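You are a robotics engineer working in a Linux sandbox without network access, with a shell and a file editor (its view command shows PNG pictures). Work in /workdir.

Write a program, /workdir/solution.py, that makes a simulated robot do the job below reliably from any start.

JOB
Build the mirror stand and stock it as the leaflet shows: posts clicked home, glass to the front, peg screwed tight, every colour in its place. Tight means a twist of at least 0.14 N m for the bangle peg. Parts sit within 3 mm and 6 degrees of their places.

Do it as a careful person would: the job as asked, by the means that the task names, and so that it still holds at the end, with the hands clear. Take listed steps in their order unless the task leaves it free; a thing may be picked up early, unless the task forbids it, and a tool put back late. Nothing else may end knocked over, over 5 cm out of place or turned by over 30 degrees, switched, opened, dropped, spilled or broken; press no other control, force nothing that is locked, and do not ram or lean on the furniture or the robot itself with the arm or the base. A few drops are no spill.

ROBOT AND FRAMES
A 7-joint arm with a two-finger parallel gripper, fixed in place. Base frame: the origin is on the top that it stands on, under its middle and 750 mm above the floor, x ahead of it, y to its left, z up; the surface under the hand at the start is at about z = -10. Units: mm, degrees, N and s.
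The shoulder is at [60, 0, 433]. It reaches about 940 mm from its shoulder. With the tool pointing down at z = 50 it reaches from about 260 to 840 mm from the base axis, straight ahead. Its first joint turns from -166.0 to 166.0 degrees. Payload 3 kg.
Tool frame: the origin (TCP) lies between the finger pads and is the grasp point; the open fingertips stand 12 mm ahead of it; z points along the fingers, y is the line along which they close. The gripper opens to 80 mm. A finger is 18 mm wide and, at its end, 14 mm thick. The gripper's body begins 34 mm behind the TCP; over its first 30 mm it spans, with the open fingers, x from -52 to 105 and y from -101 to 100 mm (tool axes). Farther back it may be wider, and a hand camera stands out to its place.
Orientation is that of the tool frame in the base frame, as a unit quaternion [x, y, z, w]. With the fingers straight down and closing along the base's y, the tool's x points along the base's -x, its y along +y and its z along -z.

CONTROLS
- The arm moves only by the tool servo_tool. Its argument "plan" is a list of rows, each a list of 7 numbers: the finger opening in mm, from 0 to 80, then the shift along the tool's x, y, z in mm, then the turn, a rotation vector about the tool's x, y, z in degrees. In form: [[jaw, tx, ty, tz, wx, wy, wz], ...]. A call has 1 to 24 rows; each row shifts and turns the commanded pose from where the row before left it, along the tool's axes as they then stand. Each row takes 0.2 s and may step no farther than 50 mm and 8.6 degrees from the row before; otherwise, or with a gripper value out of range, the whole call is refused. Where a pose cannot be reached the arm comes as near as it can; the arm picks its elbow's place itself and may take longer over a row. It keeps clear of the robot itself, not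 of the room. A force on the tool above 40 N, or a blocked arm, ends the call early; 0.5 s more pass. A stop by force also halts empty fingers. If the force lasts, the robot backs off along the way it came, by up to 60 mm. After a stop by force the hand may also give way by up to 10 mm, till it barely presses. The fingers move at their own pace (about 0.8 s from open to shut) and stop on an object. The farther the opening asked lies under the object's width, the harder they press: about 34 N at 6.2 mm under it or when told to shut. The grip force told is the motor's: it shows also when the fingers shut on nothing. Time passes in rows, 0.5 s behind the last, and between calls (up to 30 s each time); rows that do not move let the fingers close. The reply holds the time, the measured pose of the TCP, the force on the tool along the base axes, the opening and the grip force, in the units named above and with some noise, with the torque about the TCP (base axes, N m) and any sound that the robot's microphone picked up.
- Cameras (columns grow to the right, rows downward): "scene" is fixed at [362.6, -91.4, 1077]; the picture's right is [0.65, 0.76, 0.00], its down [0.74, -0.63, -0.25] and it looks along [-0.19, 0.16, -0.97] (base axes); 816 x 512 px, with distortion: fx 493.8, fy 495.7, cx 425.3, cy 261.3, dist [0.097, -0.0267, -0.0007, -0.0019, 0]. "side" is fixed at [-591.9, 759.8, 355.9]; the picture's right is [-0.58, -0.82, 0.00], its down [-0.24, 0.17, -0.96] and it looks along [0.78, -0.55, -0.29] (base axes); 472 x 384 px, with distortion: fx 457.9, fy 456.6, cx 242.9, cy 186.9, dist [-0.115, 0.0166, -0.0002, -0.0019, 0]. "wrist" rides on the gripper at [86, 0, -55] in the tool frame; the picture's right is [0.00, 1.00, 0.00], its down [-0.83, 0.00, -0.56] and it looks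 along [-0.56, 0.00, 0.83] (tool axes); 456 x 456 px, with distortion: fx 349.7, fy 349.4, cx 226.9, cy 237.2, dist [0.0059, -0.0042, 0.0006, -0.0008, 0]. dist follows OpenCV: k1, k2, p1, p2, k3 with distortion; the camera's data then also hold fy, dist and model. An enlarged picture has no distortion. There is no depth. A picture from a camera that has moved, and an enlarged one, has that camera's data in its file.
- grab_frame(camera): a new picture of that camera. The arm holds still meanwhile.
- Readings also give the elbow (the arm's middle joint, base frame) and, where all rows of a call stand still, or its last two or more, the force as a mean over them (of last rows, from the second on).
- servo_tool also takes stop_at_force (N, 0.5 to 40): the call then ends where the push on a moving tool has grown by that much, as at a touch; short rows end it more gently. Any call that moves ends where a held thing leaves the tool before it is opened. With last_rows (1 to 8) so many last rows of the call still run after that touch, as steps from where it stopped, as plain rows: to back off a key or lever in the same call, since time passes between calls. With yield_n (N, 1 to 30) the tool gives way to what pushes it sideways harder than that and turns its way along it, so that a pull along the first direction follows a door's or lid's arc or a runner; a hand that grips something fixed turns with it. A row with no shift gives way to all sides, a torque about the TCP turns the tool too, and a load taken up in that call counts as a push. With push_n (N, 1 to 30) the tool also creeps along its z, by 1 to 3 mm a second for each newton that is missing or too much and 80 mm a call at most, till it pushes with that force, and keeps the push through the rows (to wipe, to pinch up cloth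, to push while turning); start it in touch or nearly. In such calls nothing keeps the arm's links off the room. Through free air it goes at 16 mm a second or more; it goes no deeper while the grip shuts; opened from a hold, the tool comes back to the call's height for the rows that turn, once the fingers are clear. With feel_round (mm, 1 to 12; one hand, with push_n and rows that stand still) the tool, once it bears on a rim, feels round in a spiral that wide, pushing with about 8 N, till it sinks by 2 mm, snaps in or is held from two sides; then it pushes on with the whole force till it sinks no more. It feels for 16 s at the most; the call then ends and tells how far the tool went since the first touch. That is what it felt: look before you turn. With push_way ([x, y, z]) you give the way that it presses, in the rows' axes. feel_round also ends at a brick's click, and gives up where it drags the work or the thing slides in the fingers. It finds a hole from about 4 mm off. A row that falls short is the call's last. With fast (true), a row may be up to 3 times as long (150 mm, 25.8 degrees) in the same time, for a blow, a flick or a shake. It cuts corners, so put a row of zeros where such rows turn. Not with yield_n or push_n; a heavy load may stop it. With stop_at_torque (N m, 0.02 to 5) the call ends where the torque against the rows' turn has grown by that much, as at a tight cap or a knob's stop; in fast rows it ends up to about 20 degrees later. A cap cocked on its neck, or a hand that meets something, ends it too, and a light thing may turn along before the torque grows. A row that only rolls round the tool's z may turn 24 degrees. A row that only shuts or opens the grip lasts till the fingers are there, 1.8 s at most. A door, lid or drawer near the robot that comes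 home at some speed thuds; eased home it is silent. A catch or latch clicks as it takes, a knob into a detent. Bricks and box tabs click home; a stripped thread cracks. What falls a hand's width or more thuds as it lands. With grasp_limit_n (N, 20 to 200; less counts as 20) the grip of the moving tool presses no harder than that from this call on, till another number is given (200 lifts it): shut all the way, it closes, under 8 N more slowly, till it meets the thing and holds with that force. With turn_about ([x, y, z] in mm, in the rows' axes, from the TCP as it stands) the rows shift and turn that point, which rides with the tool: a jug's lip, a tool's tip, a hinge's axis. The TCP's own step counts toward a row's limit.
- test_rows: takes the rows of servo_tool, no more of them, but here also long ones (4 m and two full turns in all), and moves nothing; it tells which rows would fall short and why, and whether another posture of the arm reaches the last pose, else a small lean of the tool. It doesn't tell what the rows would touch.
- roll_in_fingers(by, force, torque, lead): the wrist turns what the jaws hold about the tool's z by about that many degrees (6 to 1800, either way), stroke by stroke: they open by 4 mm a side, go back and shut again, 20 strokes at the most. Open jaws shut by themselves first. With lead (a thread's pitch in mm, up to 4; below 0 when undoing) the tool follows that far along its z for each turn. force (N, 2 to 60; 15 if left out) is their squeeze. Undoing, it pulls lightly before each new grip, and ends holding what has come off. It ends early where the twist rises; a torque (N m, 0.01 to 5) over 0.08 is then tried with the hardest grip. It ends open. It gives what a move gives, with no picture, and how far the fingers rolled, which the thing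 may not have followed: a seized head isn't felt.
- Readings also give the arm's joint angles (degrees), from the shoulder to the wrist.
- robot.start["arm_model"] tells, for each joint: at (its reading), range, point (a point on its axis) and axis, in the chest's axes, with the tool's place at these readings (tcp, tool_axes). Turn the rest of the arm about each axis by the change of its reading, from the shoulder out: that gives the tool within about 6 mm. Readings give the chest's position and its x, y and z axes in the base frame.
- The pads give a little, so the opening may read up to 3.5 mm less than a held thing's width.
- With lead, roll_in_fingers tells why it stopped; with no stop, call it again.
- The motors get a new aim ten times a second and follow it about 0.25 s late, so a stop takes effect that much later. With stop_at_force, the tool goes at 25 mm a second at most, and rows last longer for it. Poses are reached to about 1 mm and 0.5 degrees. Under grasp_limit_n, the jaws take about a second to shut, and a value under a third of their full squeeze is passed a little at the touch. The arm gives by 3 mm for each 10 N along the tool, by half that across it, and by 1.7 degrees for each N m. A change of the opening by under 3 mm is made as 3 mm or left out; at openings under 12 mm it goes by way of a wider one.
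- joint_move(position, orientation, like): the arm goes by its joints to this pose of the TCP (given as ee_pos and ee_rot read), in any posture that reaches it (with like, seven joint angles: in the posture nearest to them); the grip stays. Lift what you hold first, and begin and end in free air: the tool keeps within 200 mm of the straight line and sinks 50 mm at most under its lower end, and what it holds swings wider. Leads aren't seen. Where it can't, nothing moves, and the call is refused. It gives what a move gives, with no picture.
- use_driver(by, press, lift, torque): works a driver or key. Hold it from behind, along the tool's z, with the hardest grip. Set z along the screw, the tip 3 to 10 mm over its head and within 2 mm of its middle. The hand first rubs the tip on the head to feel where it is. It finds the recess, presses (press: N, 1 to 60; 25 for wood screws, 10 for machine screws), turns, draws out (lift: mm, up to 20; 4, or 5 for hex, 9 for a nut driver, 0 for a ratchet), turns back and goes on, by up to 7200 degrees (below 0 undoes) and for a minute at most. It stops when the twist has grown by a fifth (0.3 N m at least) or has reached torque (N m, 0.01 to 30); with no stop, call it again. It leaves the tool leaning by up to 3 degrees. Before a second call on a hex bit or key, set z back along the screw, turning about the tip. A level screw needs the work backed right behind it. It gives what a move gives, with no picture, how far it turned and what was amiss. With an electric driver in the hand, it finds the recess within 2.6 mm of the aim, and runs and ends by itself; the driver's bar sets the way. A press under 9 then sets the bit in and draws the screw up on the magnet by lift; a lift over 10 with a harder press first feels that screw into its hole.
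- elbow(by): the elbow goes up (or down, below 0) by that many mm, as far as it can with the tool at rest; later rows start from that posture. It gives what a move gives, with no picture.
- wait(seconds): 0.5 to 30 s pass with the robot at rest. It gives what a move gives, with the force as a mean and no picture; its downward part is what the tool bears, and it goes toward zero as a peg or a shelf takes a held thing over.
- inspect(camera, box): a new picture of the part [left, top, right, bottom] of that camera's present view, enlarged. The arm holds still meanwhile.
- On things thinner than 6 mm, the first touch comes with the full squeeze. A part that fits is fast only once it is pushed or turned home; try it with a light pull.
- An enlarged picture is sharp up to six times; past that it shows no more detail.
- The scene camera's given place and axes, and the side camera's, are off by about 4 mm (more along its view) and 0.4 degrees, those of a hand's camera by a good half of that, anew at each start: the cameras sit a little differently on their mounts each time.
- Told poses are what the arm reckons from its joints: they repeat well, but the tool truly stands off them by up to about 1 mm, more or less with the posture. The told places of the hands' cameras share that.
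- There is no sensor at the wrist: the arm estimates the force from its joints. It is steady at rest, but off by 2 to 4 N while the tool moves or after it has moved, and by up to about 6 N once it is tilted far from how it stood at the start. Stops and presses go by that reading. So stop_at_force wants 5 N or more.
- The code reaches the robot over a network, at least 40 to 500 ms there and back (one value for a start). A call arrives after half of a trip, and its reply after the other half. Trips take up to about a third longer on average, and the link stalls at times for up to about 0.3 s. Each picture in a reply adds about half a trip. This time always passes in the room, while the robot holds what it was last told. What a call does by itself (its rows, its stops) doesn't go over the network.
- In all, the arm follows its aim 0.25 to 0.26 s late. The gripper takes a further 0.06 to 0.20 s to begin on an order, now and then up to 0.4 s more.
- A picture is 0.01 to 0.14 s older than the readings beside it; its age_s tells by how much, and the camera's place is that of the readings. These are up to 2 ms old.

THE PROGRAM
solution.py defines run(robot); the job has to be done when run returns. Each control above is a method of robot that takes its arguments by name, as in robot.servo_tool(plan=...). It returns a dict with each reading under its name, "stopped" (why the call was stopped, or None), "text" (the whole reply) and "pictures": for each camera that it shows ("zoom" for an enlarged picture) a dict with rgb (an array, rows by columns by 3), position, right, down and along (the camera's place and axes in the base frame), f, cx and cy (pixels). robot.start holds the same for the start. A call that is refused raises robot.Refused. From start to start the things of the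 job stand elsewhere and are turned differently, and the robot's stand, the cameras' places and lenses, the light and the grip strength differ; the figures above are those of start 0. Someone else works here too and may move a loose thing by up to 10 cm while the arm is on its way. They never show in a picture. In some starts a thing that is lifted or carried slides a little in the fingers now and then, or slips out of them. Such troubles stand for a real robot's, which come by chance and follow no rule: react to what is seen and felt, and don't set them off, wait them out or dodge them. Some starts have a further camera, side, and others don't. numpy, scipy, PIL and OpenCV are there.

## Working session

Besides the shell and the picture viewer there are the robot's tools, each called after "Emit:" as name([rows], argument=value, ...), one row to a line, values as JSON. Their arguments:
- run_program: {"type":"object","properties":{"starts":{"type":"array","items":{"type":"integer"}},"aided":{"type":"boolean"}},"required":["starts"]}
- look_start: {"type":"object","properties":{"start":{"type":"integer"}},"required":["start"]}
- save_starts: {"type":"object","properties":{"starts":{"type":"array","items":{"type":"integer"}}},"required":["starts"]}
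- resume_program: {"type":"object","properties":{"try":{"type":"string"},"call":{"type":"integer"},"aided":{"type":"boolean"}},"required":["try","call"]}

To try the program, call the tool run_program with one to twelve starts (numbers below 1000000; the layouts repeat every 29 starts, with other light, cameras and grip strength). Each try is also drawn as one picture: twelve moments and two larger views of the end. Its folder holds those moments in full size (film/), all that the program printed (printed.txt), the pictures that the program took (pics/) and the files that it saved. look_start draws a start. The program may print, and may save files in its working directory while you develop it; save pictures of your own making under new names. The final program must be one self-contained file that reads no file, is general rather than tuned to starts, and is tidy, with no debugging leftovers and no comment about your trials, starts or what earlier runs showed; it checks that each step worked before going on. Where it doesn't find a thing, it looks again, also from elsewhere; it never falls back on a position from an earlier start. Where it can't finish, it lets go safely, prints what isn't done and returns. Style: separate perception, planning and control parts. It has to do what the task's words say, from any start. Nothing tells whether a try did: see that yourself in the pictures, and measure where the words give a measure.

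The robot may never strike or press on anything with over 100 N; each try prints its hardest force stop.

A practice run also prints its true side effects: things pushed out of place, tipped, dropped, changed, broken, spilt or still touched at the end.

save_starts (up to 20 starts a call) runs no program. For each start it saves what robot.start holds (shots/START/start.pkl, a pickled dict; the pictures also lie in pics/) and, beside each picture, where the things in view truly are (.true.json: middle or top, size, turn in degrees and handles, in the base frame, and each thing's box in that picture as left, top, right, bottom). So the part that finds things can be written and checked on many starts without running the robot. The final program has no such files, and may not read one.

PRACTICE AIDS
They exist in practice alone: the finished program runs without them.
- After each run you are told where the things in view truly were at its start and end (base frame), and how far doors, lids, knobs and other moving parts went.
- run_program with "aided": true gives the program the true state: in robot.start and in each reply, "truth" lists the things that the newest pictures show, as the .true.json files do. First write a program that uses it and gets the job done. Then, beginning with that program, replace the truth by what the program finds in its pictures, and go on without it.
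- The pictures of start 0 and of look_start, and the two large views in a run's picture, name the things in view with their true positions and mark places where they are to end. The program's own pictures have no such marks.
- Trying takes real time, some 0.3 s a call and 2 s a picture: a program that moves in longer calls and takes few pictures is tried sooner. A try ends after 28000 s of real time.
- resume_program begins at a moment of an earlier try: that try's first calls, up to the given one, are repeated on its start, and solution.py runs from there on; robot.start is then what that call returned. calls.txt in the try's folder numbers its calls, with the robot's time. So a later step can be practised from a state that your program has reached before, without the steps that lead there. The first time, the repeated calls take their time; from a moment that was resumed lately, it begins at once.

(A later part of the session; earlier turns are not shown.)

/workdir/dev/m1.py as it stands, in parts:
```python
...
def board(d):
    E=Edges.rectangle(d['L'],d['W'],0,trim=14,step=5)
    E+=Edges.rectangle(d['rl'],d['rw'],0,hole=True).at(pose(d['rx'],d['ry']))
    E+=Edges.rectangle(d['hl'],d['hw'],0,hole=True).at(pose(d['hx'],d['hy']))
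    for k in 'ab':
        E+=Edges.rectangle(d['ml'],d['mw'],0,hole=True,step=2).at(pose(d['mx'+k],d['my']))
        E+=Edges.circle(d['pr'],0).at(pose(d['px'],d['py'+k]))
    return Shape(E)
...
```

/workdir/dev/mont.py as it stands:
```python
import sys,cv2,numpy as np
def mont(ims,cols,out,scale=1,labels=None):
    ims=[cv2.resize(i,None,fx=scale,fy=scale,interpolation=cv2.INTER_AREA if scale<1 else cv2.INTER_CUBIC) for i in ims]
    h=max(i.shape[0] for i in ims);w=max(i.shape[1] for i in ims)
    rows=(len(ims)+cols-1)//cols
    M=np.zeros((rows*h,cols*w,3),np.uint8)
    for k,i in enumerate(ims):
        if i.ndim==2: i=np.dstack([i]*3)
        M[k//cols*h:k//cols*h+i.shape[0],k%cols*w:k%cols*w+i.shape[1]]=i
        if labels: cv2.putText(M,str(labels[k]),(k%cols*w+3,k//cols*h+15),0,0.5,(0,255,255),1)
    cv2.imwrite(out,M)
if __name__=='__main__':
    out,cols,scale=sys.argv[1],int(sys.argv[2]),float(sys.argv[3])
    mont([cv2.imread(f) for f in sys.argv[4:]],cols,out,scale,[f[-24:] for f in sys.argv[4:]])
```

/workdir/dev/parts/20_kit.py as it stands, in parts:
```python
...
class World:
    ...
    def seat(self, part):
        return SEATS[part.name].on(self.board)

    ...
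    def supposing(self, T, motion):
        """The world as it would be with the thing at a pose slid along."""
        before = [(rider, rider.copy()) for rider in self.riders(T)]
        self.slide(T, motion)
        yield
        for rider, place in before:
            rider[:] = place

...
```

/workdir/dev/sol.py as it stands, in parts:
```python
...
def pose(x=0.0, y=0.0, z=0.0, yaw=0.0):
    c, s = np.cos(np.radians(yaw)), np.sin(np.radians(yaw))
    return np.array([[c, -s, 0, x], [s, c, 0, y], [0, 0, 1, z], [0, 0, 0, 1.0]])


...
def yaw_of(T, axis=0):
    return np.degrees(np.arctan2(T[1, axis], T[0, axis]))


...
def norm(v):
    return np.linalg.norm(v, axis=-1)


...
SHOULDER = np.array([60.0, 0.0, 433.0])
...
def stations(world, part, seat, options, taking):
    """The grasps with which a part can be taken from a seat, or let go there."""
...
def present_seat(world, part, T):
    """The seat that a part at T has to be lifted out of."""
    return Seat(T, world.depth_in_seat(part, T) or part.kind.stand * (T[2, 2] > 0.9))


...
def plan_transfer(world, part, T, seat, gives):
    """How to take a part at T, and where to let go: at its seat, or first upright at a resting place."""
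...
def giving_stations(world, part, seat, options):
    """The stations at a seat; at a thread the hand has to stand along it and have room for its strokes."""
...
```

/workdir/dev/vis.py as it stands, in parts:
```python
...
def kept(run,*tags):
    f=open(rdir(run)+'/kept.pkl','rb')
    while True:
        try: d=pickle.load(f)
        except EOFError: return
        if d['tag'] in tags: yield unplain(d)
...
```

```bash
cd /workdir/dev && cat > d4.py <<'EOF'
from vis import *
import sys
np.set_printoptions(precision=1,suppress=True,linewidth=200)
for a in sys.argv[1:]:
    r,n=a.split(':')
    W=list(kept(r,'mark'))[-1]['world']
    p=[p for k,p in W.parts.items() if n in k][0]
    gives=giving_stations(W,p,W.seat(p),p.kind.grasps)
    takes=stations(W,p,present_seat(W,p,p.T),p.kind.grasps,True)
    print(a,'board',W.board[:3,3],yaw_of(W.board),'room',W.room[:3,3],'dist',norm((W.board[:3,3]-SHOULDER)[:2]),'part',p.T[:3,3],p.T[:3,2],'takes',len(takes),'gives',len(gives))
    for d in (5,10,15,20,25):
        with W.supposing(W.board,pose(*W.board[:3,1]*d)):
            g=giving_stations(W,p,W.seat(p),p.kind.grasps);print('   ',d,len(g),min([s.cost for s in g],default=0),plan_transfer(W,p,p.T,None,g)[0][0])
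EOF
python3 d4.py 32.0:rack 32.4:rack 32.28:rack 32.35:rail; cat parts/20_kit.py
```

```text
32.0:rack board [241.3 210.7  10.9] -51.41009615226818 room [227.  199.2  10.9] dist 278.0012251616877 part [325.  -93.   -4.3] [0. 0. 1.] takes 63 gives 0
    5 1 6.559959405972249 9.623106113505276
    10 4 5.629584056437297 8.155965530069441
    15 4 4.7684150282792315 6.757214918850115
    20 6 4.250064925095746 6.239810774062017
    25 8 4.208837239273318 6.21115604401341
32.4:rack board [242.6 198.6  17. ] -39.25961479127694 room [237.7 192.   17. ] dist 269.8406986367 part [391.7  58.3   8.7] [-0.8  0.6  0.1] takes 0 gives 5
    5 5 4.324975949146554 inf
    10 6 4.266774805997514 inf
    15 9 3.0404961004303406 inf
    20 10 2.7907168044744357 inf
    25 10 2.604357083675596 inf
32.28:rack board [263.7 238.4  18.5] -44.97939229791821 room [254.5 229.5  18.5] dist 313.58004832162356 part [387.8 -24.6  11.9] [-0.7 -0.7 -0. ] takes 0 gives 10
    5 12 2.652001334369156 inf
    10 14 2.413012274876216 inf
    15 14 2.2147684831979184 inf
    20 15 2.0588998749311163 inf
    25 15 1.9955573898532792 inf
32.35:rail board [320.4  74.1  20.9] -87.08401929987292 room [311.2  73.6  20.9] dist 270.7193956511034 part [ 95.3 250.5  -1.4] [ 0. -0.  1.] takes 0 gives 161
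    5 162 0.41635065892608863 inf
    10 162 0.29397543086345934 inf
    15 161 0.2603703220994409 inf
    20 162 0.2560954414348039 inf
    25 162 0.24974349526951767 inf


# ============================================================== the kit's shapes


# Each colour is a stretch in the plane of log(red / green) and log(green / blue), as against
# white: its two ends and its width, then its least and greatest log brightness.
COLOURS = {
    "red": ((0.7, 0.22), (1.6, -0.2), 0.17, -3, 1), "pink": ((0.45, -0.02), (0.52, -0.22), 0.075, -0.9, 1),
    "orange": ((0.53, 0.55), (0.62, 0.95), 0.065, -1.2, 1), "purple": ((0.32, -0.3), (0.52, -0.85), 0.09, -3, -0.2),
    "teal": ((-0.2, 0.1), (-1.0, -0.03), 0.1, -3, 1), "yellow": ((0.2, 0.58), (0.22, 1.4), 0.06, -3, 1),
    "gold": ((0.33, 0.55), (0.45, 1.35), 0.08, -3, 1), "walnut": ((0.27, 0.18), (0.42, 0.45), 0.045, -3, -0.35),
    "bristle": ((0.2, 0.1), (0.28, 0.18), 0.04, -1.4, -0.15), "bamboo": ((0.2, 0.31), (0.26, 0.41), 0.04, -1.6, 0.1),
    "cream": ((0.055, 0.085), (0.12, 0.17), 0.03, -1.1, 1), "white": ((0.0, 0.0), (0.07, 0.06), 0.04, -0.7, 1),
    "black": ((0.02, -0.03), (0.1, 0.07), 0.07, -5, -0.7)}
OWN = "own"  # stands for the colour that a part's name gives
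CREAM = {np.inf: "cream"}


class Shape:
    """What is known of a rigid thing: its edges, the boxes that it fills and its colours."""

    def __init__(self, edges, boxes=Boxes(), profile=None):
        self.edges, self.boxes = edges, boxes
        self.profile = None if profile is None else np.array(profile, float)
        self.heart, self.spots, self.bands, self.band_axis = edges.points.mean(0), np.zeros((0, 3)), {}, 2

    def painted(self, heart, bands, axis=2, spots=None):
        """The shape with colours that each reach up to a level along an axis; the plainest shows round its heart."""
        if spots is None:
            corners = self.boxes.corners()
            spots = np.random.default_rng(0).uniform(corners.min(0), corners.max(0), (900, 3))
            spots[::3] = heart + 9 * np.random.default_rng(0).uniform(-1, 1, (300, 3))
            spots = spots[self.boxes.grown(-2.3).distance(spots) == 0][:60]
        self.heart, self.spots, self.bands, self.band_axis = np.array(heart, float), np.array(spots, float), bands, axis
        return self

    def colours_at(self, points, own):
        names = np.array([own if name == OWN else name for name in self.bands.values()])
        return names[np.searchsorted(list(self.bands), points[:, self.band_axis])]

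    def visible(self, eye):
        """The edge samples that an eye, given in the shape's frame, can see."""
        rows = self.edges.facing(eye)
        if self.profile is None:
            return rows[~self.boxes.grown(-1.0).hide(rows[:, :3], eye)]
        ray = rows[:, None, :3] + unit(eye - rows[:, None, :3]) * np.arange(2.0, 120, 3)[:, None]
        radius = np.interp(ray[..., 2], self.profile[:, 1], self.profile[:, 0], 0, 0)
        return rows[~(norm(ray[..., :2]) < radius - 0.4).any(1)]

    @classmethod
    def turned(cls, profile, drums, step=3.0, soft=()):
        boxes = sum((Boxes.drum(*drum) for drum in drums), Boxes())
        return cls(Edges.lathe(profile, step, soft), boxes, profile)


# The board's frame lies in the middle of its top: x to the right, y to the back.
BOARD_HALF, BOARD_THICKNESS = (170, 75), 21.0
MORTISES = ((-88, 55), (88, 55))
STUD = (125, -25)
STUD_HEIGHT, STUD_COLLAR, STUD_PITCH, STUD_TURNS = 13.0, 1.5, 1.15, 3
HOLDER_POCKET = (-135, -22)
RACK_POCKET = (-32, -35)
WELLS = {"teal nail polish": (62, -48), "yellow nail polish": (62, 0)}
POCKET_DEPTH = 11.0
SOCKETS = {"red lipstick": -49.5, "pink lipstick": -16.5, "orange lipstick": 16.5, "purple lipstick": 49.5}
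SOCKET_DEPTH = 24.0
BRUSH_HOLES = {"black powder brush": 20, "white blusher brush": -20}
BRUSH_HOLE_DEPTH = 41.0
TENON, POST_TOP, PIN_TOP = 12.0, 138.0, 148.0
CHAMFER = 0.7

# A tray's frame lies in the middle of its floor, turned about like the board's.
TRAY_HALF = (115, 135)
TRAY_FLOOR, TRAY_RIM = 6.0, 4.0
POST_STANDS = ((0, -5), (-60, -5))
MIRROR_STAND = (0, 95)
RAIL_STAND = (0, -90, 8)
BRUSH_STANDS = {"black powder brush": (-75, 90), "white blusher brush": (-20, 90)}
POST_STAND_HEIGHT, MIRROR_STAND_HEIGHT, BRUSH_STAND_HEIGHT = 24.0, 32.0, 32.0

# The leaflet's frame lies in the middle of its lower edge, z up along the sheet.
LEAFLET_PLACE = pose(0, 160, -BOARD_THICKNESS) @ turn(x=-30)  # about, in the board's frame
LEAFLET_SIZE = (420, 302)
LEAFLET_PANEL = (57, 194.5, 18.4, 78.4)  # the brown picture of the board from above


def board_shape():
    edges = Edges.rectangle(170, 75, 0, trim=14, step=6)
    holes = Edges.rectangle(68.3, 18.35, 0, hole=True).at(pose(*RACK_POCKET))
    holes += Edges.rectangle(18.35, 40.3, 0, hole=True).at(pose(*HOLDER_POCKET))
    for xy in MORTISES:
        holes += Edges.rectangle(6.15, 9.15, 0, hole=True, step=1.5).at(pose(*xy))
    for xy in WELLS.values():
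        holes += Edges.circle(14.3, 0, step=2.5).at(pose(*xy))
    (x, y), z = RACK_POCKET, (-BOARD_THICKNESS, 0)
    boxes = Boxes.spans((-170, 170, y + 18.3, 75, *z), (-170, 170, -75, y - 18.3, *z), (-170, x - 68.3, -75, 75, *z),
                        (x + 68.3, 170, -75, 75, *z), (-170, 170, -75, 75, -BOARD_THICKNESS, -POCKET_DEPTH))
    return Shape(edges + holes.at(pose(z=-CHAMFER)), boxes + Boxes.drum(4, 0, STUD_HEIGHT, *STUD))


def tray_shape(fittings):
    x, y = TRAY_HALF
    edges = Edges.rectangle(x, y, TRAY_RIM, trim=14, step=6) + Edges.rectangle(x, y, -TRAY_FLOOR, -UP, trim=14, step=6)
    spans = [(-x, x, -y, y, -TRAY_FLOOR, 0)]
    for s in (-1, 1):
        spans += [(s * x, s * (x - 4.5), -y + 4, y - 4, 0, TRAY_RIM), (-x + 4, x - 4, s * y, s * (y - 4.5), 0, TRAY_RIM)]
    spans += [(cx - hx, cx + hx, cy - hy, cy + hy, 0, h) for cx, cy, hx, hy, h in fittings]
    spots = [(a * (x - 4), b * (y - 4), 0) for a in np.linspace(-1, 1, 7) for b in np.linspace(-1, 1, 7)]
    return Shape(edges.outline(), Boxes.spans(*spans)).painted((0, 0, 0), {np.inf: "bamboo"}, spots=spots)


def leaflet_shape():
    w, h = LEAFLET_SIZE[0] / 2, LEAFLET_SIZE[1]
    front, edges = (0, -1, 0), Edges()
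    for (x0, x1, z0, z1), step in (((-w, w, 5, h), 30), (LEAFLET_PANEL, 4)):
        corners = [(x0, 0, z0), (x1, 0, z0), (x1, 0, z1), (x0, 0, z1), (x0, 0, z0)]
        edges = sum((Edges.line(a, b, front, front, step, trim=5) for a, b in zip(corners, corners[1:])), edges)
    spots = [(x, 0, z) for x in range(62, 191, 16) for z in (22, 62, 72, 108)]
    shape = Shape(edges, Boxes.spans((-w, w, 0, 6, 0, h), (-w + 30, w - 30, 0, 130, 0, h - 60)))
    return shape.painted((126, 0, 65), {80: "walnut", np.inf: "white"}, spots=spots)


def post_shape():
    edges = Edges.lathe([(3.35, POST_TOP - 2), (3.35, PIN_TOP - 3.5), (2.05, PIN_TOP - 0.2)], 1.5, soft=(1,))
    edges += Edges.block(6, 9, 0, TENON - 1).rounded(0.8)
    boxes = Boxes.spans((-5.5, 5.5, -8.5, 8.5, 0, POST_TOP - 2), (-3.5, 3.5, -3.5, 3.5, POST_TOP - 4, PIN_TOP))
    for s in (-1, 1):
        edges += Edges.block(10.8, 3.7, TENON - 0.6, POST_TOP - 1.3, 2.5).rounded(1.7).at(pose(y=s * 7.25))
        boxes += Boxes.spans((-11, 11, s * 3.4, s * 11, TENON, POST_TOP))
    return Shape(edges, boxes).painted((0, 0, 74), {POST_TOP + 0.5: "walnut", np.inf: "gold"})


def block_shape(hx, hy, h, rounding, step, extra=Edges()):
    return Shape(Edges.block(hx, hy, 0, h, step).rounded(rounding) + extra, Boxes.spans((-hx, hx, -hy, hy, 0, h)))


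def copies(edges, places):
    return sum((edges.at(pose(*xy)) for xy in places), Edges())


def rack_shape():
    sockets = copies(Edges.rectangle(9.8, 9.8, 28 - CHAMFER, hole=True), [(x, 0) for x in SOCKETS.values()])
    shape = block_shape(68, 18, 28, 1.5, 4, sockets)
    walls = [(x - 6.7, x + 6.7) for x in (-33, 0, 33)] + [(-68, -59.3), (59.3, 68)]
    shape.boxes = Boxes.spans((-68, 68, 9.8, 18, 0, 28), (-68, 68, -18, -9.8, 0, 28), *[(*x, -18, 18, 0, 28) for x in walls])
    return shape.painted((0, 0, 24), CREAM)


def bangle_shape():
    edges = Edges.circle(27, 16, step=2.5) + Edges.circle(30, 16, n2=(1, 0), step=2.5).rounded(1.4)
    boxes = Boxes([pose(yaw=a) @ pose(28, 0, 8) for a in range(0, 360, 30)], [(2, 8, 8)] * 12)
    return Shape(edges, boxes)


def brush_shape(head):
    profile = [(5.1, 0), (6.6, 71), (7, 89), (head - 0.2, 111), (0.8 * head, 120.3)]
    drums = [(6.7, 0, 91), ((7 + head) / 2, 91, 102), (head - 1, 102, 117), (0.8 * head, 117, 122)]
    return Shape.turned(profile, drums, 2.5, soft=(3,)).painted((0, 0, 109), {71: OWN, 89: "gold", np.inf: "bristle"})


def peg_shape():
    shape = Shape.turned([(20, 0), (20, 40), (17, 48), (10, 52)], [(20, 0, 47), (14, 47, 52)], soft=(1, 2, 3))
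    shape.edges += Edges.circle(5, 0, (0, -1), (0, -1), 2)
    return shape.painted((0, 0, 26), CREAM)


def holder_shape():
    holes = copies(Edges.circle(6.9, 45 - CHAMFER, step=1.5), [(0, y) for y in BRUSH_HOLES.values()])
    return block_shape(18, 40, 45, 1.5, 3, holes).painted((0, 0, 30), CREAM)


def rail_shape():
    holes = copies(Edges.circle(3.7, 12, step=1.2), [(x, 0) for x, _ in MORTISES])
    return block_shape(102, 11, 12, 1.2, 5, holes).painted((0, 0, 6), {np.inf: "walnut"})


def mirror_shape():
    return block_shape(82, 3, 124, 0.5, 4).painted((0, 0, 62), {-2.9: "glass", np.inf: "cream"}, axis=1)


def lipstick_shape():
    shape = block_shape(9.5, 9.5, 72, 1.5, 2.5, Edges.rectangle(9.4, 9.4, 24, step=2.5, trim=2))
    return shape.painted((0, 0, 64), {24: "gold", np.inf: OWN})


def polish_shape():
    shape = Shape.turned([(13.9, 0), (13.9, 29), (8.1, 36), (7.1, 66)], [(14, 0, 33), (7.5, 33, 66)], 2.5)
    return shape.painted((0, 0, 22), {36: OWN, np.inf: "white"})


def finger_marks():
    """The edges of the open fingers' pads, in the tool's frame."""
    x, tip, heel, side = 8.8, 9.55, -5.4, (1, 0, 0)
    edges = Edges()
    for s in (-1, 1):
        for a, b in (((x, 41, tip), (x, 49, tip)), ((x, 41, heel), (x, 47, heel)), ((-x, 41, heel), (-x, 47, heel)),
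                     ((x, 49.15, 9), (x, 49.15, -5)), ((-7, 48.2, heel), (6, 48.2, heel))):
            edges += Edges.line(np.multiply(a, (1, s, 1)), np.multiply(b, (1, s, 1)), side, side, 0.4, trim=0.5)
    return Shape(edges)


BOARD = board_shape()
PARTS_TRAY = tray_shape([(*xy, 15, 15, POST_STAND_HEIGHT) for xy in POST_STANDS]
                        + [(x, MIRROR_STAND[1], 9, 12, MIRROR_STAND_HEIGHT) for x in (-55, 55)]
                        + [(x, RAIL_STAND[1], 5, 25, RAIL_STAND[2]) for x in (-50, 50)])
STOCK_TRAY = tray_shape([(*xy, 11, 11, BRUSH_STAND_HEIGHT) for xy in BRUSH_STANDS.values()])
LEAFLET = leaflet_shape()
FINGER_MARKS = finger_marks()
ROOM = Boxes.spans((-1500, 1500, -1500, 500, -100, 0), (-1500, 1500, 370, 500, 0, 1500))  # table and wall behind the board

# The robot's stand and trunk in the base frame, and its hand in the tool's frame.
STAND = Boxes.spans((-196, 147, -130, 215, 70, 100)) + Boxes.drum(118, -20, 70) + Boxes.drum(28, 100, 1300, -159, 175)
TRUNK = Boxes.spans((-95, 105, -92, 92, 100, 118)) + Boxes.drum(70, 100, 240, 60, 0) + Boxes.drum(58, 240, 500, 60, 0)
CAMERA = pose(84.9, -0.8, -54.4) @ turn(y=-34.21) @ pose(yaw=90)  # the wrist camera as told, in the tool's frame
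PALM = (Boxes.spans((-14, 14, -101, 100, -40, -34), (-20, 20, -102, 101, -60, -38), (-24, 24, -104, 102, -100, -60),
                    (-53, -24, -15, 15, -100, -50), (-32, 32, -105, 92, -135, -98), (72, 106, -15, 15, -80, -47))
        + Boxes.drum(45, -165, -98) + Boxes([pose(55, 0, -83) @ turn(y=-24)], [(36, 5, 6)]))


def finger_boxes(opening, closed=None):
    """The fingers at an opening, or all that they sweep from there to a narrower one."""
    inner, outer = (opening if closed is None else closed) / 2, opening / 2
    spans = []
    for s in (-1, 1):
        spans += [(-6.5, 6.5, s * inner, s * (outer + 14), 9, 12), (-8.8, 8.8, s * inner, s * (outer + 14), -7, 9.5),
                  (-10, 10, s * (inner + 8), s * (outer + 21), -18, -7),
                  (-11, 11, s * (inner + 8), s * (outer + 28), -34, -18)]
    return Boxes.spans(*spans)


DOWN = np.diag([-1.0, 1.0, -1.0, 1.0])
PAD_MIDDLE = 3.0  # the pads' two grooves cross this far ahead of the TCP


class Grasp:
    """A way to hold a thing: the tool's pose in the thing's frame, the width there and a cost."""

    def __init__(self, T, width, cost=0.0):
        self.T, self.width, self.cost, self.family = T, width, cost, None
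        self.lean = angle_between(T[:3, 2], -UP)


def grasps(points, yaws, leans, width, roll=0):
    """Grasps with the hand at each yaw and leaning either way, at points (toward the camera, across, height, cost)."""
    return [Grasp(pose(yaw=yaw) @ pose(-p[0], *p[1:3]) @ turn(x=roll) @ DOWN @ turn(y=lean) @ pose(z=-PAD_MIDDLE),
                  width, p[3] + abs(lean) / 30)
            for p in points for yaw in yaws for lean in {s * a for a in leans for s in (1, -1)}]


class Kind:
    """A sort of loose part.  Its frame lies in the middle of its foot as it stands in place.

    It looks the same after a turn by symmetry (0: round), comes to rest in one of the attitudes
    on a level top, and sits as deep as stand in its holder on the tray.
    """

    def __init__(self, shape, height, symmetry, attitudes, ways_to_hold, stand=0.0):
        self.shape, self.height, self.stand = shape, height, stand
        self.attitudes = [raised(A, -shape.edges.at(A).points[:, 2].min(initial=0)) for A in attitudes]
        clear = box_clearance(PALM, [grasp.T for grasp in ways_to_hold], shape.boxes) > 1.5
        self.grasps = list(itertools.compress(ways_to_hold, clear))
        self.round = symmetry == 0
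        self.turns = range(0, 360, symmetry or 15)
        self.middle = np.array([0, 0, height / 2])
        spins = np.array([pose(yaw=a) for a in self.turns])
        for grasp in self.grasps:  # grasps that the symmetry makes alike share a family
            grasp.family = min(T.tobytes() for T in np.rint(100 * spins @ grasp.T + 0.01).astype(int))

    def aligned(self, T, like):
        """Of the poses that look the same as T, the one nearest to another."""
        D = inv(T) @ like
        yaw = np.degrees(np.arctan2(D[1, 0] - D[0, 1], D[0, 0] + D[1, 1]))
        return T @ pose(yaw=yaw if self.round else yaw - wrap(yaw, self.turns.step))

    def misfit(self, T, wanted):
        """How far a part's middle is from where it is wanted, and by what angle it is off."""
        middle = pose(*self.middle)
        return apart(T @ middle, self.aligned(wanted, T) @ middle)


UPRIGHT, ON_SIDE, ON_BACK = pose(), turn(y=90), turn(x=90)
HALVES, CROSSWISE, QUARTERS, ALL_ROUND = (0, 180), (90, 270), (0, 90, 180, 270), range(0, 360, 15)
LEANS = (0, 7, 14, 22, 30, 40, 50)

POST = Kind(post_shape(), PIN_TOP, 180, (ON_SIDE, ON_BACK), grasps([(0, 0, 122, 0)], HALVES, LEANS, 22)
            + grasps([(0, 0, 122, 3)], CROSSWISE, LEANS, 22), POST_STAND_HEIGHT)
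MIRROR = Kind(mirror_shape(), 124, 360, (),
              grasps([(x, 0, z, abs(x - 15) / 10 + (z - 102) / 30) for x in (0, -15, 15, 30) for z in (102, 113)],
                     HALVES, (0, 10, 20, 25, 30, 35), 6), MIRROR_STAND_HEIGHT)
RAIL = Kind(rail_shape(), 12, 180, (UPRIGHT, ON_BACK),
            grasps([(x, 0, z, abs(x - 25) / 15 + (z - 6) / 10) for x in (0, -25, 25, -70, 70) for z in (6, 10.5)],
                   HALVES, LEANS + (56,), 22))
PEG = Kind(peg_shape(), 52, 0, (UPRIGHT, ON_SIDE), grasps([(0, 0, 30, 0)], ALL_ROUND, (0, 35, 40, 45, 50), 39)
           + grasps([(0, 0, 24, -2)], ALL_ROUND, (70, 90, 110), 39)
           + sum((grasps([(0, 0, 26, 3)], ALL_ROUND, (0,), 52, roll) for roll in (-90, 90)), []))
HOLDER = Kind(holder_shape(), 45, 180, (UPRIGHT, ON_SIDE, ON_BACK),
              grasps([(x, 0, z, abs(x) / 15 + (z - 36) / 10) for x in (0, -15, 15, -30, 30) for z in (36, 44)],
                     CROSSWISE, LEANS + (60,), 36))
RACK = Kind(rack_shape(), 28, 180, (UPRIGHT, ON_BACK),
            grasps([(x, 0, z, abs(x) / 20 + (z - 22) / 10) for x in (0, -20, 20, -40, 40, -58, 58) for z in (22, 28)],
                   HALVES, LEANS, 36)
            + [grasp for x, wall in ((0, 13.4), (-33, 13.4), (33, 13.4), (-63.65, 8.7), (63.65, 8.7))
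               for z, leans in ((22, (0,)), (28, (0, 5)), (30.5, (0, 8, 14)))
               for grasp in grasps([(0, x, z, abs(x) / 20 + (z - 22) / 3)], CROSSWISE, leans, wall)])
LIPSTICK = Kind(lipstick_shape(), 72, 90, (UPRIGHT, ON_SIDE),
                grasps([(0, 0, 62, 0), (0, 0, 68, 0.3)], QUARTERS, LEANS, 19))
POLISH = Kind(polish_shape(), 66, 0, (UPRIGHT, ON_SIDE),
              grasps([(0, 0, 57, 0)], ALL_ROUND, (0, 45), 14) + grasps([(0, 0, 57, 2)], ALL_ROUND, (11, 20, 32), 14))
BANGLE = Kind(bangle_shape(), 16, 0, (UPRIGHT,), grasps([(0, 0, 12, 0), (0, 0, 15, 0.4)], ALL_ROUND, (0, 15, 30, 45), 60))
BY_HANDLE = (grasps([(0, 0, z, abs(z - 75) / 30) for z in (80, 65, 50)], ALL_ROUND, (45,), 13)
             + grasps([(0, 0, z, abs(z - 75) / 30 - 2) for z in range(10, 81, 7)], ALL_ROUND, (90,), 13)
             + grasps([(0, 0, z, abs(z - 75) / 30) for z in (12, 40, 70)], ALL_ROUND, (110, 130), 13))
POWDER_BRUSH = Kind(brush_shape(16), 123, 0, (turn(y=84.5),),
                    grasps([(0, 0, 111, 0)], ALL_ROUND, (0, 60, 90), 30) + BY_HANDLE, BRUSH_STAND_HEIGHT)
BLUSHER_BRUSH = Kind(brush_shape(11), 123, 0, (turn(y=87),),
                     grasps([(0, 0, 111, 0)], ALL_ROUND, (0, 60, 90), 20) + BY_HANDLE, BRUSH_STAND_HEIGHT)

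for way in MIRROR.grasps:  # the camera should see past the mirror's end, down to its lower corner
    way.cost += 4 * (abs((way.T @ CAMERA)[0, 3]) < 90)
for way in POST.grasps + LIPSTICK.grasps + POLISH.grasps + POWDER_BRUSH.grasps + BLUSHER_BRUSH.grasps:
    way.cost += 4 * ramp(norm((way.T @ CAMERA)[:2, 3]), 55, 20)  # and it should see slim things from their side

KINDS = {"first post": POST, "second post": POST, "mirror": MIRROR, "top rail": RAIL, "bangle peg": PEG,
         "brush holder": HOLDER, "lipstick rack": RACK, **dict.fromkeys(SOCKETS, LIPSTICK),
         **dict.fromkeys(WELLS, POLISH), "bangle": BANGLE,
         "black powder brush": POWDER_BRUSH, "white blusher brush": BLUSHER_BRUSH}


class Seat:
    """A place for a part: its pose there, how far above it starts to enter, and how far it may be left to sink."""

    def __init__(self, T, entry=0.0, sink=0.0, press=8.0, threaded=False):
        self.T, self.entry, self.sink, self.press, self.threaded = T, entry, sink, press, threaded
        self.final = False

    def on(self, board):
        seat = copy.copy(self)
        seat.T, seat.final = board @ self.T, True
        return seat


SEATS = {  # in the board's frame
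    "first post": Seat(pose(*MORTISES[1], 0.5 - TENON), TENON, press=30),
    "second post": Seat(pose(*MORTISES[0], 0.5 - TENON), TENON, press=30),
    "mirror": Seat(pose(0, 55, 0.5), POST_TOP - TENON, press=12),
    "top rail": Seat(pose(0, 55, POST_TOP - TENON), PIN_TOP - POST_TOP, press=20),
    "bangle peg": Seat(pose(*STUD, STUD_COLLAR), STUD_HEIGHT - STUD_COLLAR, threaded=True),
    "brush holder": Seat(pose(*HOLDER_POCKET, -POCKET_DEPTH), POCKET_DEPTH, 6),
    "lipstick rack": Seat(pose(*RACK_POCKET, -POCKET_DEPTH), POCKET_DEPTH, 9),
    **{name: Seat(pose(*RACK_POCKET) @ pose(x, 0, 28 - POCKET_DEPTH - SOCKET_DEPTH), SOCKET_DEPTH, 17)
       for name, x in SOCKETS.items()},
    **{name: Seat(pose(*xy, -POCKET_DEPTH), POCKET_DEPTH, 6) for name, xy in WELLS.items()},
    "bangle": Seat(pose(*STUD), 52, 12),
    **{name: Seat(pose(*HOLDER_POCKET) @ pose(0, y, 45 - POCKET_DEPTH - BRUSH_HOLE_DEPTH), BRUSH_HOLE_DEPTH, 26)
       for name, y in BRUSH_HOLES.items()}}
STEPS = (("first post", "second post"), ("mirror",), ("top rail",), ("bangle peg",), ("lipstick rack", "brush holder"),
         tuple(SOCKETS), ("yellow nail polish", "teal nail polish", "bangle"), tuple(BRUSH_HOLES))


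class Part:
    def __init__(self, name):
        self.name, self.kind, self.colour = name, KINDS[name], name.split()[0]
        self.T = None  # where it is, if known and not in the hand
        self.last_place = None  # round where to look for it otherwise
        self.taken = self.placed = False
        self.missed_at = []  # places where a close look did not show it

    def credit(self, T):
        """How far a sighting is to be believed."""
        return 0.75 ** sum(norm(apply(T, self.kind.middle) - place) < 25 for place in self.missed_at)

    def lose(self):
        self.last_place, self.T, self.placed = self.middle, None, False

    @property
    def middle(self):
        return apply(self.T, self.kind.middle)


class World:
    """Where everything is, as far as it has been seen."""

    def __init__(self):
        self.room = self.board = self.parts_tray = self.stock_tray = self.leaflet = None
        self.parts = {name: Part(name) for name in KINDS}
        self.mishaps = []  # tool poses at which something did not work

    @property
    def table(self):
        return self.board[2, 3] - BOARD_THICKNESS

    def seat(self, part):
        return SEATS[part.name].on(self.board)

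    def depth_in_seat(self, part, T):
        """How far a part at T has entered its seat; 0 if it is elsewhere."""
        seat = self.seat(part)
        off = apply(inv(seat.T), T[:3, 3])
        return max(0.0, seat.entry - off[2]) * (norm(off[:2]) < 4.5 and part.kind.misfit(T, seat.T)[1] < 10)

    def homes(self, part):
        """The poses that a part would have in the stands on the trays and, once it has been taken, in its seat."""
        places = {POST: POST_STANDS, RAIL: [RAIL_STAND], MIRROR: [(*MIRROR_STAND, 0, yaw) for yaw in HALVES]}
        homes = [self.parts_tray @ pose(*place) for place in places.get(part.kind, ())]
        homes += [self.stock_tray @ pose(*xy) for xy in BRUSH_STANDS.values() if part.name in BRUSH_STANDS]
        return [self.seat(part).T] * part.taken + homes

    @property
    def tops(self):
        return (self.parts_tray, TRAY_HALF), (self.stock_tray, TRAY_HALF), (self.board, BOARD_HALF)

    def floor(self, points):
        """The height of the table, tray or board under each point."""
        z = np.full(len(points), self.table)
        for T, half in self.tops:
            z[(abs(apply(inv(T), points)[:, :2]) < half).all(1)] = max(T[2, 3], self.table)
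        return z

    def riders(self, T):
        """A thing's pose and, for a tray or the board, the poses of the parts on it."""
        return [T] + [part.T for top, half in self.tops if top is T for part in self.parts.values()
                      if part.T is not None and (abs(apply(inv(T), part.middle)[:2]) < half).all()]

    def slide(self, T, motion):
        for rider in self.riders(T):
            rider[:] = motion @ rider

    @contextlib.contextmanager
    def supposing(self, T, motion):
        """The world as it would be with the thing at a pose slid along."""
        before = [(rider, rider.copy()) for rider in self.riders(T)]
        self.slide(T, motion)
        yield
        for rider, place in before:
            rider[:] = place

    def mistrust(self, tool):
        """The cost of a tool pose for being like those that did not work."""
        return sum(4 * ramp(norm(np.divide(apart(tool, T), (60, 60))), 1, 0) for T in self.mishaps)

    def move_board(self, T):
        for part in self.parts.values():
            if part.placed:
                part.T = T @ inv(self.board) @ part.T
        self.board = T

    def over_table(self, points):
        """Which points lie within the spread of things that stand on the table."""
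        feet = [apply(T, np.array([(x, y, 0) for x in (-1, 1) for y in (-1, 1)]) * (*TRAY_HALF, 0))
                for T in (self.parts_tray, self.stock_tray, pose())]
        feet += [] if self.leaflet is None else [LEAFLET.boxes.at(self.leaflet).corners()[:8]]
        hull = cv2.convexHull(np.vstack(feet)[:, :2].astype(np.float32))
        return np.array([cv2.pointPolygonTest(hull, (float(x), float(y)), False) > 0 for x, y, _ in points])

    def fixtures(self):
        if self.board is None:
            return Boxes()
        if self.leaflet is None:
            leaflet = LEAFLET.boxes.grown((140, 35, 10)).at(self.board @ LEAFLET_PLACE)
        else:
            leaflet = LEAFLET.boxes.at(self.leaflet)
        return (ROOM.at(raised(self.room, self.table - self.room[2, 3])) + BOARD.boxes.at(self.board) + leaflet
                + PARTS_TRAY.boxes.at(self.parts_tray) + STOCK_TRAY.boxes.at(self.stock_tray))

    def assembly(self):
        """The shape of the board with what is fixed on it."""
        fixed = [(p.kind.shape, SEATS[p.name].T) for p in self.parts.values() if p.placed and p.kind in (POST, RACK, HOLDER)]
        return Shape(sum((shape.edges.at(T) for shape, T in fixed), BOARD.edges),
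                     sum((shape.boxes.at(T) for shape, T in fixed), BOARD.boxes))

    def loose_on_board(self):
        loose = [p for p in self.parts.values() if p.placed and p.kind not in (POST, RACK, HOLDER)]
        return sum((p.kind.shape.boxes.at(p.T) for p in loose), Boxes())

    def solids(self, *but):
        """The boxes of the parts whose places are known."""
        known = [p for p in self.parts.values() if p.T is not None and p not in but]
        return sum((p.kind.shape.boxes.at(p.T) for p in known), Boxes())

    def obstacles(self, *but):
        return self.solids(*but) + self.fixtures()
```

```bash
cd /workdir/dev && cat parts/60_control.py parts/62_eyes.py
```

```text
# ======================================================================= control


class Setback(Exception):
    """A step did not work out; the job may try it again."""


class Moved(Setback):
    """A thing is not where the plan has it."""


class Arm:
    """The robot's controls in terms of poses, with its latest readings."""

    def __init__(self, robot):
        self.robot, self.reading = robot, robot.start
        self.lenses = robot.start["pictures"]
        self.jaw = 80.0
        self.calibration, self.cast = Calibration(), None
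        self.sounds = ""
        self.aim = self.told  # the commanded pose, from which the rows go on

    def call(self, control, **arguments):
        try:
            reply = getattr(self.robot, control)(**arguments)
        except self.robot.Refused as refusal:
            raise Setback(f"{control} was refused: {refusal}") from refusal
        if "ee_pos" in reply:
            self.reading = reply
        self.sounds += str(reply.get("heard", ""))
        return reply

    @property
    def told(self):
        T = pose(*self.reading["ee_pos"])
        T[:3, :3] = Rotation.from_quat(self.reading["ee_rot"]).as_matrix()
        return T

    @property
    def tool(self):
        return self.calibration.correction(self.joints) @ self.told

    @property
    def joints(self):
        return np.array(self.reading["joint angles"], float)

    @property
    def width(self):
        return self.reading["grip_width"]

    @property
    def force(self):
        return np.array(self.reading.get("mean force", self.reading["force"]), float)

    def rows(self, poses):
        steps = [inv(a) @ b for a, b in zip(poses, poses[1:])]
        return [[float(v) for v in (self.jaw, *S[:3, 3], *rotvec(S))] for S in steps]

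    def reaches(self, poses):
        """Whether the tool can be led through the poses from the present posture."""
        some = np.array(poses)[np.linspace(0, len(poses) - 1, min(len(poses), 24)).astype(int)]
        some = inv(self.calibration.correction(self.joints)) @ some
        reply = self.call("test_rows", plan=self.rows([self.aim, *some]))
        return "row" not in str(reply.get("would fall short", ""))

    def move(self, *poses, step=40.0, settle=0, **options):
        """Moves the tool in straight lines, after some rows at rest; tells whether something stopped it."""
        points = [self.aim] * (1 + settle)
        for goal in inv(self.calibration.correction(self.joints)) @ np.array(poses):
            n = 1 + int(max(np.divide(apart(points[-1], goal), (step, 8.0))))
            points += [blend(points[-1], goal, k / n) for k in range(1, n + 1)]
        for k in range(0, len(points) - 1, 24):
            part = points[k:k + 25]
            stopped = self.call("servo_tool", plan=self.rows(part), **options)["stopped"]
            self.aim = part[-1]
            if stopped:
                passed = [blend(a, b, t) for a, b in zip(part, part[1:]) for t in np.linspace(0, 1, 200 // len(part))]
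                self.aim = min(passed, key=lambda T: np.hypot(*apart(T, self.told)))
            if "measured" in str(stopped) or max(np.divide(apart(self.aim, self.told), (5.0, 1.5))) > 1:
                log('offset', self.told[:3, 3] - self.aim[:3, 3], rotvec(inv(self.aim) @ self.told))
                self.aim = self.told
            self.aim = shifted(self.aim, (self.told - self.aim)[:3, 3] / 2)  # half of a miss is taken to be lasting
            if stopped:
                return True
        return False

    def nudge(self, by, **options):
        return self.move(shifted(self.calibration.correction(self.joints) @ self.aim, by), **options)

    def set_jaw(self, opening, **options):
        self.jaw = float(opening)
        self.call("servo_tool", plan=[[self.jaw, 0, 0, 0, 0, 0, 0]] * 3, **options)

    def take_posture(self, q):
        """Goes to a posture by the joints; tells whether the robot agreed to."""
        T = arm_frames(q)[0, 7]
        try:
            reply = self.call("joint_move", position=T[:3, 3].tolist(),
                              orientation=Rotation.from_matrix(T[:3, :3]).as_quat().tolist(), like=q.tolist())
        except Setback:
            return False
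        self.aim = self.told
        if reply["stopped"]:
            raise Setback("the arm was stopped on its way")
        return True

    def follow(self, path):
        """Leads the tool along a joint path."""
        tools = arm_frames(path + self.calibration.bias)[:, 7]
        marks = [0]
        for k in range(1, len(path) - 1):
            if max(np.divide(apart(tools[marks[-1]], tools[k + 1]), (44, 8))) > 1:
                marks.append(k)
        if self.move(*tools[marks[1:] + [-1]], step=48.0):
            raise Setback("the arm was stopped on its way")

    def look(self, points, margin=8.0):
        """An enlarged wrist picture of some points and a margin round them."""
        lens = self.lenses["wrist"]
        size = lens["rgb"].shape[0]
        p = apply(inv(self.tool @ self.calibration.camera), points)
        depth = np.maximum(p[:, 2:], 20)
        uv, pad = (lens["cx"], lens["cy"]) + lens["f"] * p[:, :2] / depth, lens["f"] * margin / depth
        low, high = np.clip((uv - pad).min(0), 0, size), np.clip((uv + pad).max(0), 0, size)
        side = int(np.clip((high - low).max(), size / 5, size))
        left, top = (int(v) for v in np.clip((low + high - side) / 2, 0, size - side))
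        reply = self.call("inspect", camera="wrist", box=[left, top, left + side, top + side])
        view = View(reply["pictures"]["zoom"], self.joints, self.cast)
        self.calibration.place(view)
        view.blinds = finger_boxes(self.width).grown(0.5).at(view.tool) + STAND + TRUNK
        return view

    def overview(self, camera):
        """A camera's whole view."""
        height, width = self.lenses[camera]["rgb"].shape[:2]
        return View(self.call("inspect", camera=camera, box=[0, 0, width, height])["pictures"]["zoom"])


class Scout:
    """Moves the arm about in free air and keeps the world up to date with what the cameras show."""

    def __init__(self, arm, world):
        self.arm, self.world = arm, world
        self.load = Boxes()  # what the hand holds, in the tool's frame
        self.target = None  # where the tool was last sent

    def travel(self, q, onward=()):
        """Brings the tool to where a posture has it, with the arm so that it can go on to the further poses."""
        arm, world = self.arm, self.world
        hand = PALM + finger_boxes(max(arm.jaw, arm.width))
        ends = [arm_frames(q)[0, 7], *onward]
        self.target, planned = ends[-1], solve_joints(ends[-1][None], q)[0]
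        for by_joints in (False, True):
            path = plan_path(world, arm.joints, q, hand, self.load)
            if path is None:
                keep('nopath', world=world, a=arm.joints, b=q, hand=hand, load=self.load)
                raise Setback("there is no free way for the arm")
            tools = [*arm_frames(path[::2])[:, 7], *ends]
            if by_joints:
                for leg, swing in legs(world, path, hand + self.load):
                    if not (swing and arm.take_posture(leg[-1])):
                        arm.follow(leg)
            elif comes_through(world, arm.joints, tools, planned) and arm.reaches(tools):
                arm.follow(path)
                if comes_through(world, arm.joints, ends, planned):
                    return
        log('by joints', q, arm.joints)
        if apart(arm.told, ends[0])[0] > 8 or (onward and not arm.reaches(onward)):
            raise Setback("the arm does not reach there")

    def look_round(self, points, distance, count, margin, slant=25.0, ignore=()):
        """Pictures of some points from several sides."""
        views = []
        for _ in range(count):
            q = plan_view(self.world, self.arm.joints, points, distance, [v.T for v in views], slant, self.load, ignore)
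            if q is not None:
                self.travel(q)
                if self.arm.jaw < 80 and not len(self.load.T):
                    self.arm.set_jaw(80)
                views.append(self.arm.look(points, margin))
                views[-1].blinds += self.load.at(views[-1].tool)
        if not views:
            raise Setback("there is no place to look from")
        return views

    def withdraw(self):
        """Takes the hand up and clear of everything."""
        return self.world.board is None or bool(self.look_over(self.world.board[:3, 3], 1))

    def find_layout(self):
        """Finds the board and the trays roughly, with the arm held high at one heading after another."""
        arm, world = self.arm, self.world
        arm.move(raised(arm.tool, max(0.0, 400 - arm.tool[2, 3])))
        table = TableMap()
        side = np.sign(arm.tool[1, 3]) or 1
        for heading in (85, 30, -30, -85, 0):
            arm.take_posture(np.array([side * heading, -20, 0, 120, 0, 102, 0.0]))
            for camera in ("scene", "wrist"):
                table.add(arm.overview(camera))
            poses, shown = table.layout()
            log('layout', shown)
            if shown > 0.7:
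                break
        if shown < 0.4:
            raise Setback("the board and the trays are not to be seen")
        world.board, world.parts_tray, world.stock_tray = poses
        world.room = world.board.copy()

    def measure_board(self):
        """Finds the board exactly, and calibrates the arm and its camera on it."""
        arm, world = self.arm, self.world
        points = apply(world.board, [(x, y, 0) for x in (-170, 0, 170) for y in (-75, 0, 75)])
        for distance in (300, 360):
            views = self.look_round(points, distance, 6, 25)
            fingers = [arm.look(apply(arm.tool, [(0, side * 45, 2)]), 24) for side in (-1, 1)]
            for view in fingers:
                view.blinds = Boxes()
            keep('calibration', views=views, fingers=fingers, board=world.board)
            calibration, world.board = calibrate(views, fingers, world.board)
            if calibration is not None:
                break
        else:
            raise Setback("the board does not show clearly")
        arm.calibration, arm.cast = calibration, np.median([view.white[1:] for view in views], 0)
        for view in views:
            calibration.place(view)
        log('board', world.board[:3, 3], yaw_of(world.board))
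        world.room = world.board.copy()
        for tray in (world.parts_tray, world.stock_tray):
            tray[2, 3] = world.table + TRAY_FLOOR
        return views

    def look_over(self, centre, count=3):
        """Wide pictures of the table round a point."""
        points = disc_grid(160, 110) + (*centre[:2], self.world.table + 36)
        return self.look_round(points, 400, count, 150, 20)

    def measure_tray(self, rough, shape):
        views = []
        for _ in range(2):
            views += self.look_over(rough[:3, 3])
            score, tray = locate_tray(views, shape, rough)
            log('tray', score)
            if score > LIKELY:
                return tray, views
        raise Setback("a tray does not show clearly")

    def measure_leaflet(self, views):
        """Finds the leaflet; as long as it is not found, all the room where it may stand is avoided."""
        world = self.world
        points = apply(world.board @ LEAFLET_PLACE, [(x, -40, z) for x in (0, 125, 250) for z in (40, 120)])
        for _ in range(2):
            views += self.look_round(points, 400, 1, 200, 45)
            score, leaflet = locate_leaflet(views, world)
            log('leaflet', score)
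            if score > SURE:
                world.leaflet = leaflet
                return

    def survey(self):
        """Finds the board, the leaflet, the trays and the parts that show plainly."""
        world = self.world
        self.find_layout()
        views = self.measure_board()
        self.measure_leaflet(views)
        world.stock_tray, stock_views = self.measure_tray(world.stock_tray, STOCK_TRAY)
        world.parts_tray, parts_views = self.measure_tray(world.parts_tray, PARTS_TRAY)
        views += stock_views + parts_views
        keep('survey', views=views, world=world)
        for part in world.parts.values():
            part.last_place = (world.parts_tray if part.kind in (POST, MIRROR, RAIL, PEG) else world.stock_tray)[:3, 3]
            self.spot(part, views, part.last_place, SURE)
        return True

    def spot(self, part, views, centre, least, radius=330):
        """Takes a part's pose from the views if it shows well enough; gives the best sighting anyway."""
        score, T = locate(views, self.world, part, centre, radius)
        log('spot', part.name, score, None if T is None else np.array([apply(T, part.kind.middle), T[:3, 2]]).ravel())
        if score > least:
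            part.T = T
        return score, T

    def review(self, views):
        """Brings the trays and the loose parts that some views show up to date."""
        world = self.world
        for tray, shape in ((world.parts_tray, PARTS_TRAY), (world.stock_tray, STOCK_TRAY)):
            score, T = locate_tray(views, shape, tray, 110)
            if score > SURE and apart(T, tray)[0] > 3:
                log('tray moved', score, *apart(T, tray))
                tray[:] = T
        for part in world.parts.values():
            if part.T is not None and not part.placed:
                part.last_place, part.T = part.middle, relocate(views, world, part)

    def find_lost(self):
        """Searches for every part whose place is not known: round where it was last, then all over the table."""
        world = self.world
        stops = apply(world.board, [(0, 0, 0), (330, 60, 0), (500, -150, 0), (0, -220, 0), (-500, -150, 0), (-330, 60, 0)])
        while lost := [part for part in world.parts.values() if part.T is None]:
            part = lost[0]
            for centre in [part.last_place] + sorted(stops, key=lambda stop: norm(stop - part.last_place)):
                views = self.look_over(centre)
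                keep('search', views=views, world=world, name=part.name)
                self.review(views)
                score, T = self.spot(part, views, centre, SURE)
                if part.T is None and score > 0.22:
                    views += self.look_round(part.kind.shape.boxes.at(T).corners(), 260, 2, 45)
                    self.spot(part, views, apply(T, part.kind.middle), LIKELY, 100)
                for other in lost[1:]:
                    if other.T is None:
                        self.spot(other, views, centre, SURE)
                if part.T is not None:
                    break
            else:
                raise Setback(f"the {part.name} is not to be found")

    def track_board(self, part):
        """Brings the board's pose up to date by a look at a part's seat, from elsewhere if it does not show."""
        world, boxes = self.world, part.kind.shape.boxes
        points = apply(world.seat(part).T, boxes.corners() * (1, 1, 0))
        view = self.arm.look(points, 70)
        blinds = world.loose_on_board() + (Boxes() if part.T is None else boxes.at(part.T))
        board, score = fit_board([view], world, (blinds + self.load.at(view.tool)).grown(1.0), points.mean(0))
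        log('board', score, board[:3, 3] - world.board[:3, 3], yaw_of(inv(world.board) @ board))
        keep('seat', view=view, T=board, T0=world.board, blinds=blinds, shape=world.assembly())
        if score > 0.45:
            world.move_board(board)
        else:
            self.find_board()

    def find_board(self):
        """Brings the board's pose up to date by wide views, even if it has slid far."""
        world = self.world
        views = self.look_round(BOARD.boxes.at(world.board).corners(), 340, 3, 110)
        board, score = fit_board(views, world, world.loose_on_board().grown(1.0), world.board[:3, 3], 120, 36)
        log('board again', score, board[:3, 3] - world.board[:3, 3], yaw_of(inv(world.board) @ board))
        if score > 0.4:
            world.move_board(board)

    def check(self, part, seat=None):
        """Looks at a part from where the hand is and takes its pose from that; tells whether it is there."""
        view = self.arm.look(part.kind.shape.boxes.at(part.T).corners())
        T = fit_closely(view, part, self.world.obstacles(part).grown(-0.5), seat)
        if T is None:
            part.missed_at.append(part.middle)
            part.lose()
        part.T = T
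        return T is not None

    def inspect_work(self):
        """Looks at the board from several sides; a part that is not in its place any more counts as lost."""
        world = self.world
        placed = [part for part in world.parts.values() if part.placed]
        views = self.look_round(np.array([part.middle for part in placed]), 340, 3, 70, 35, placed)
        board, score = fit_board(views, world, world.loose_on_board().grown(1.0), world.board[:3, 3])
        if score > 0.4:
            world.move_board(board)
        keep('final', views=views, world=world)
        for part in placed:
            if part.kind not in (POST, PEG, RACK, HOLDER) and relocate(views, world, part, 0.3) is None:
                part.lose()
        return True
```

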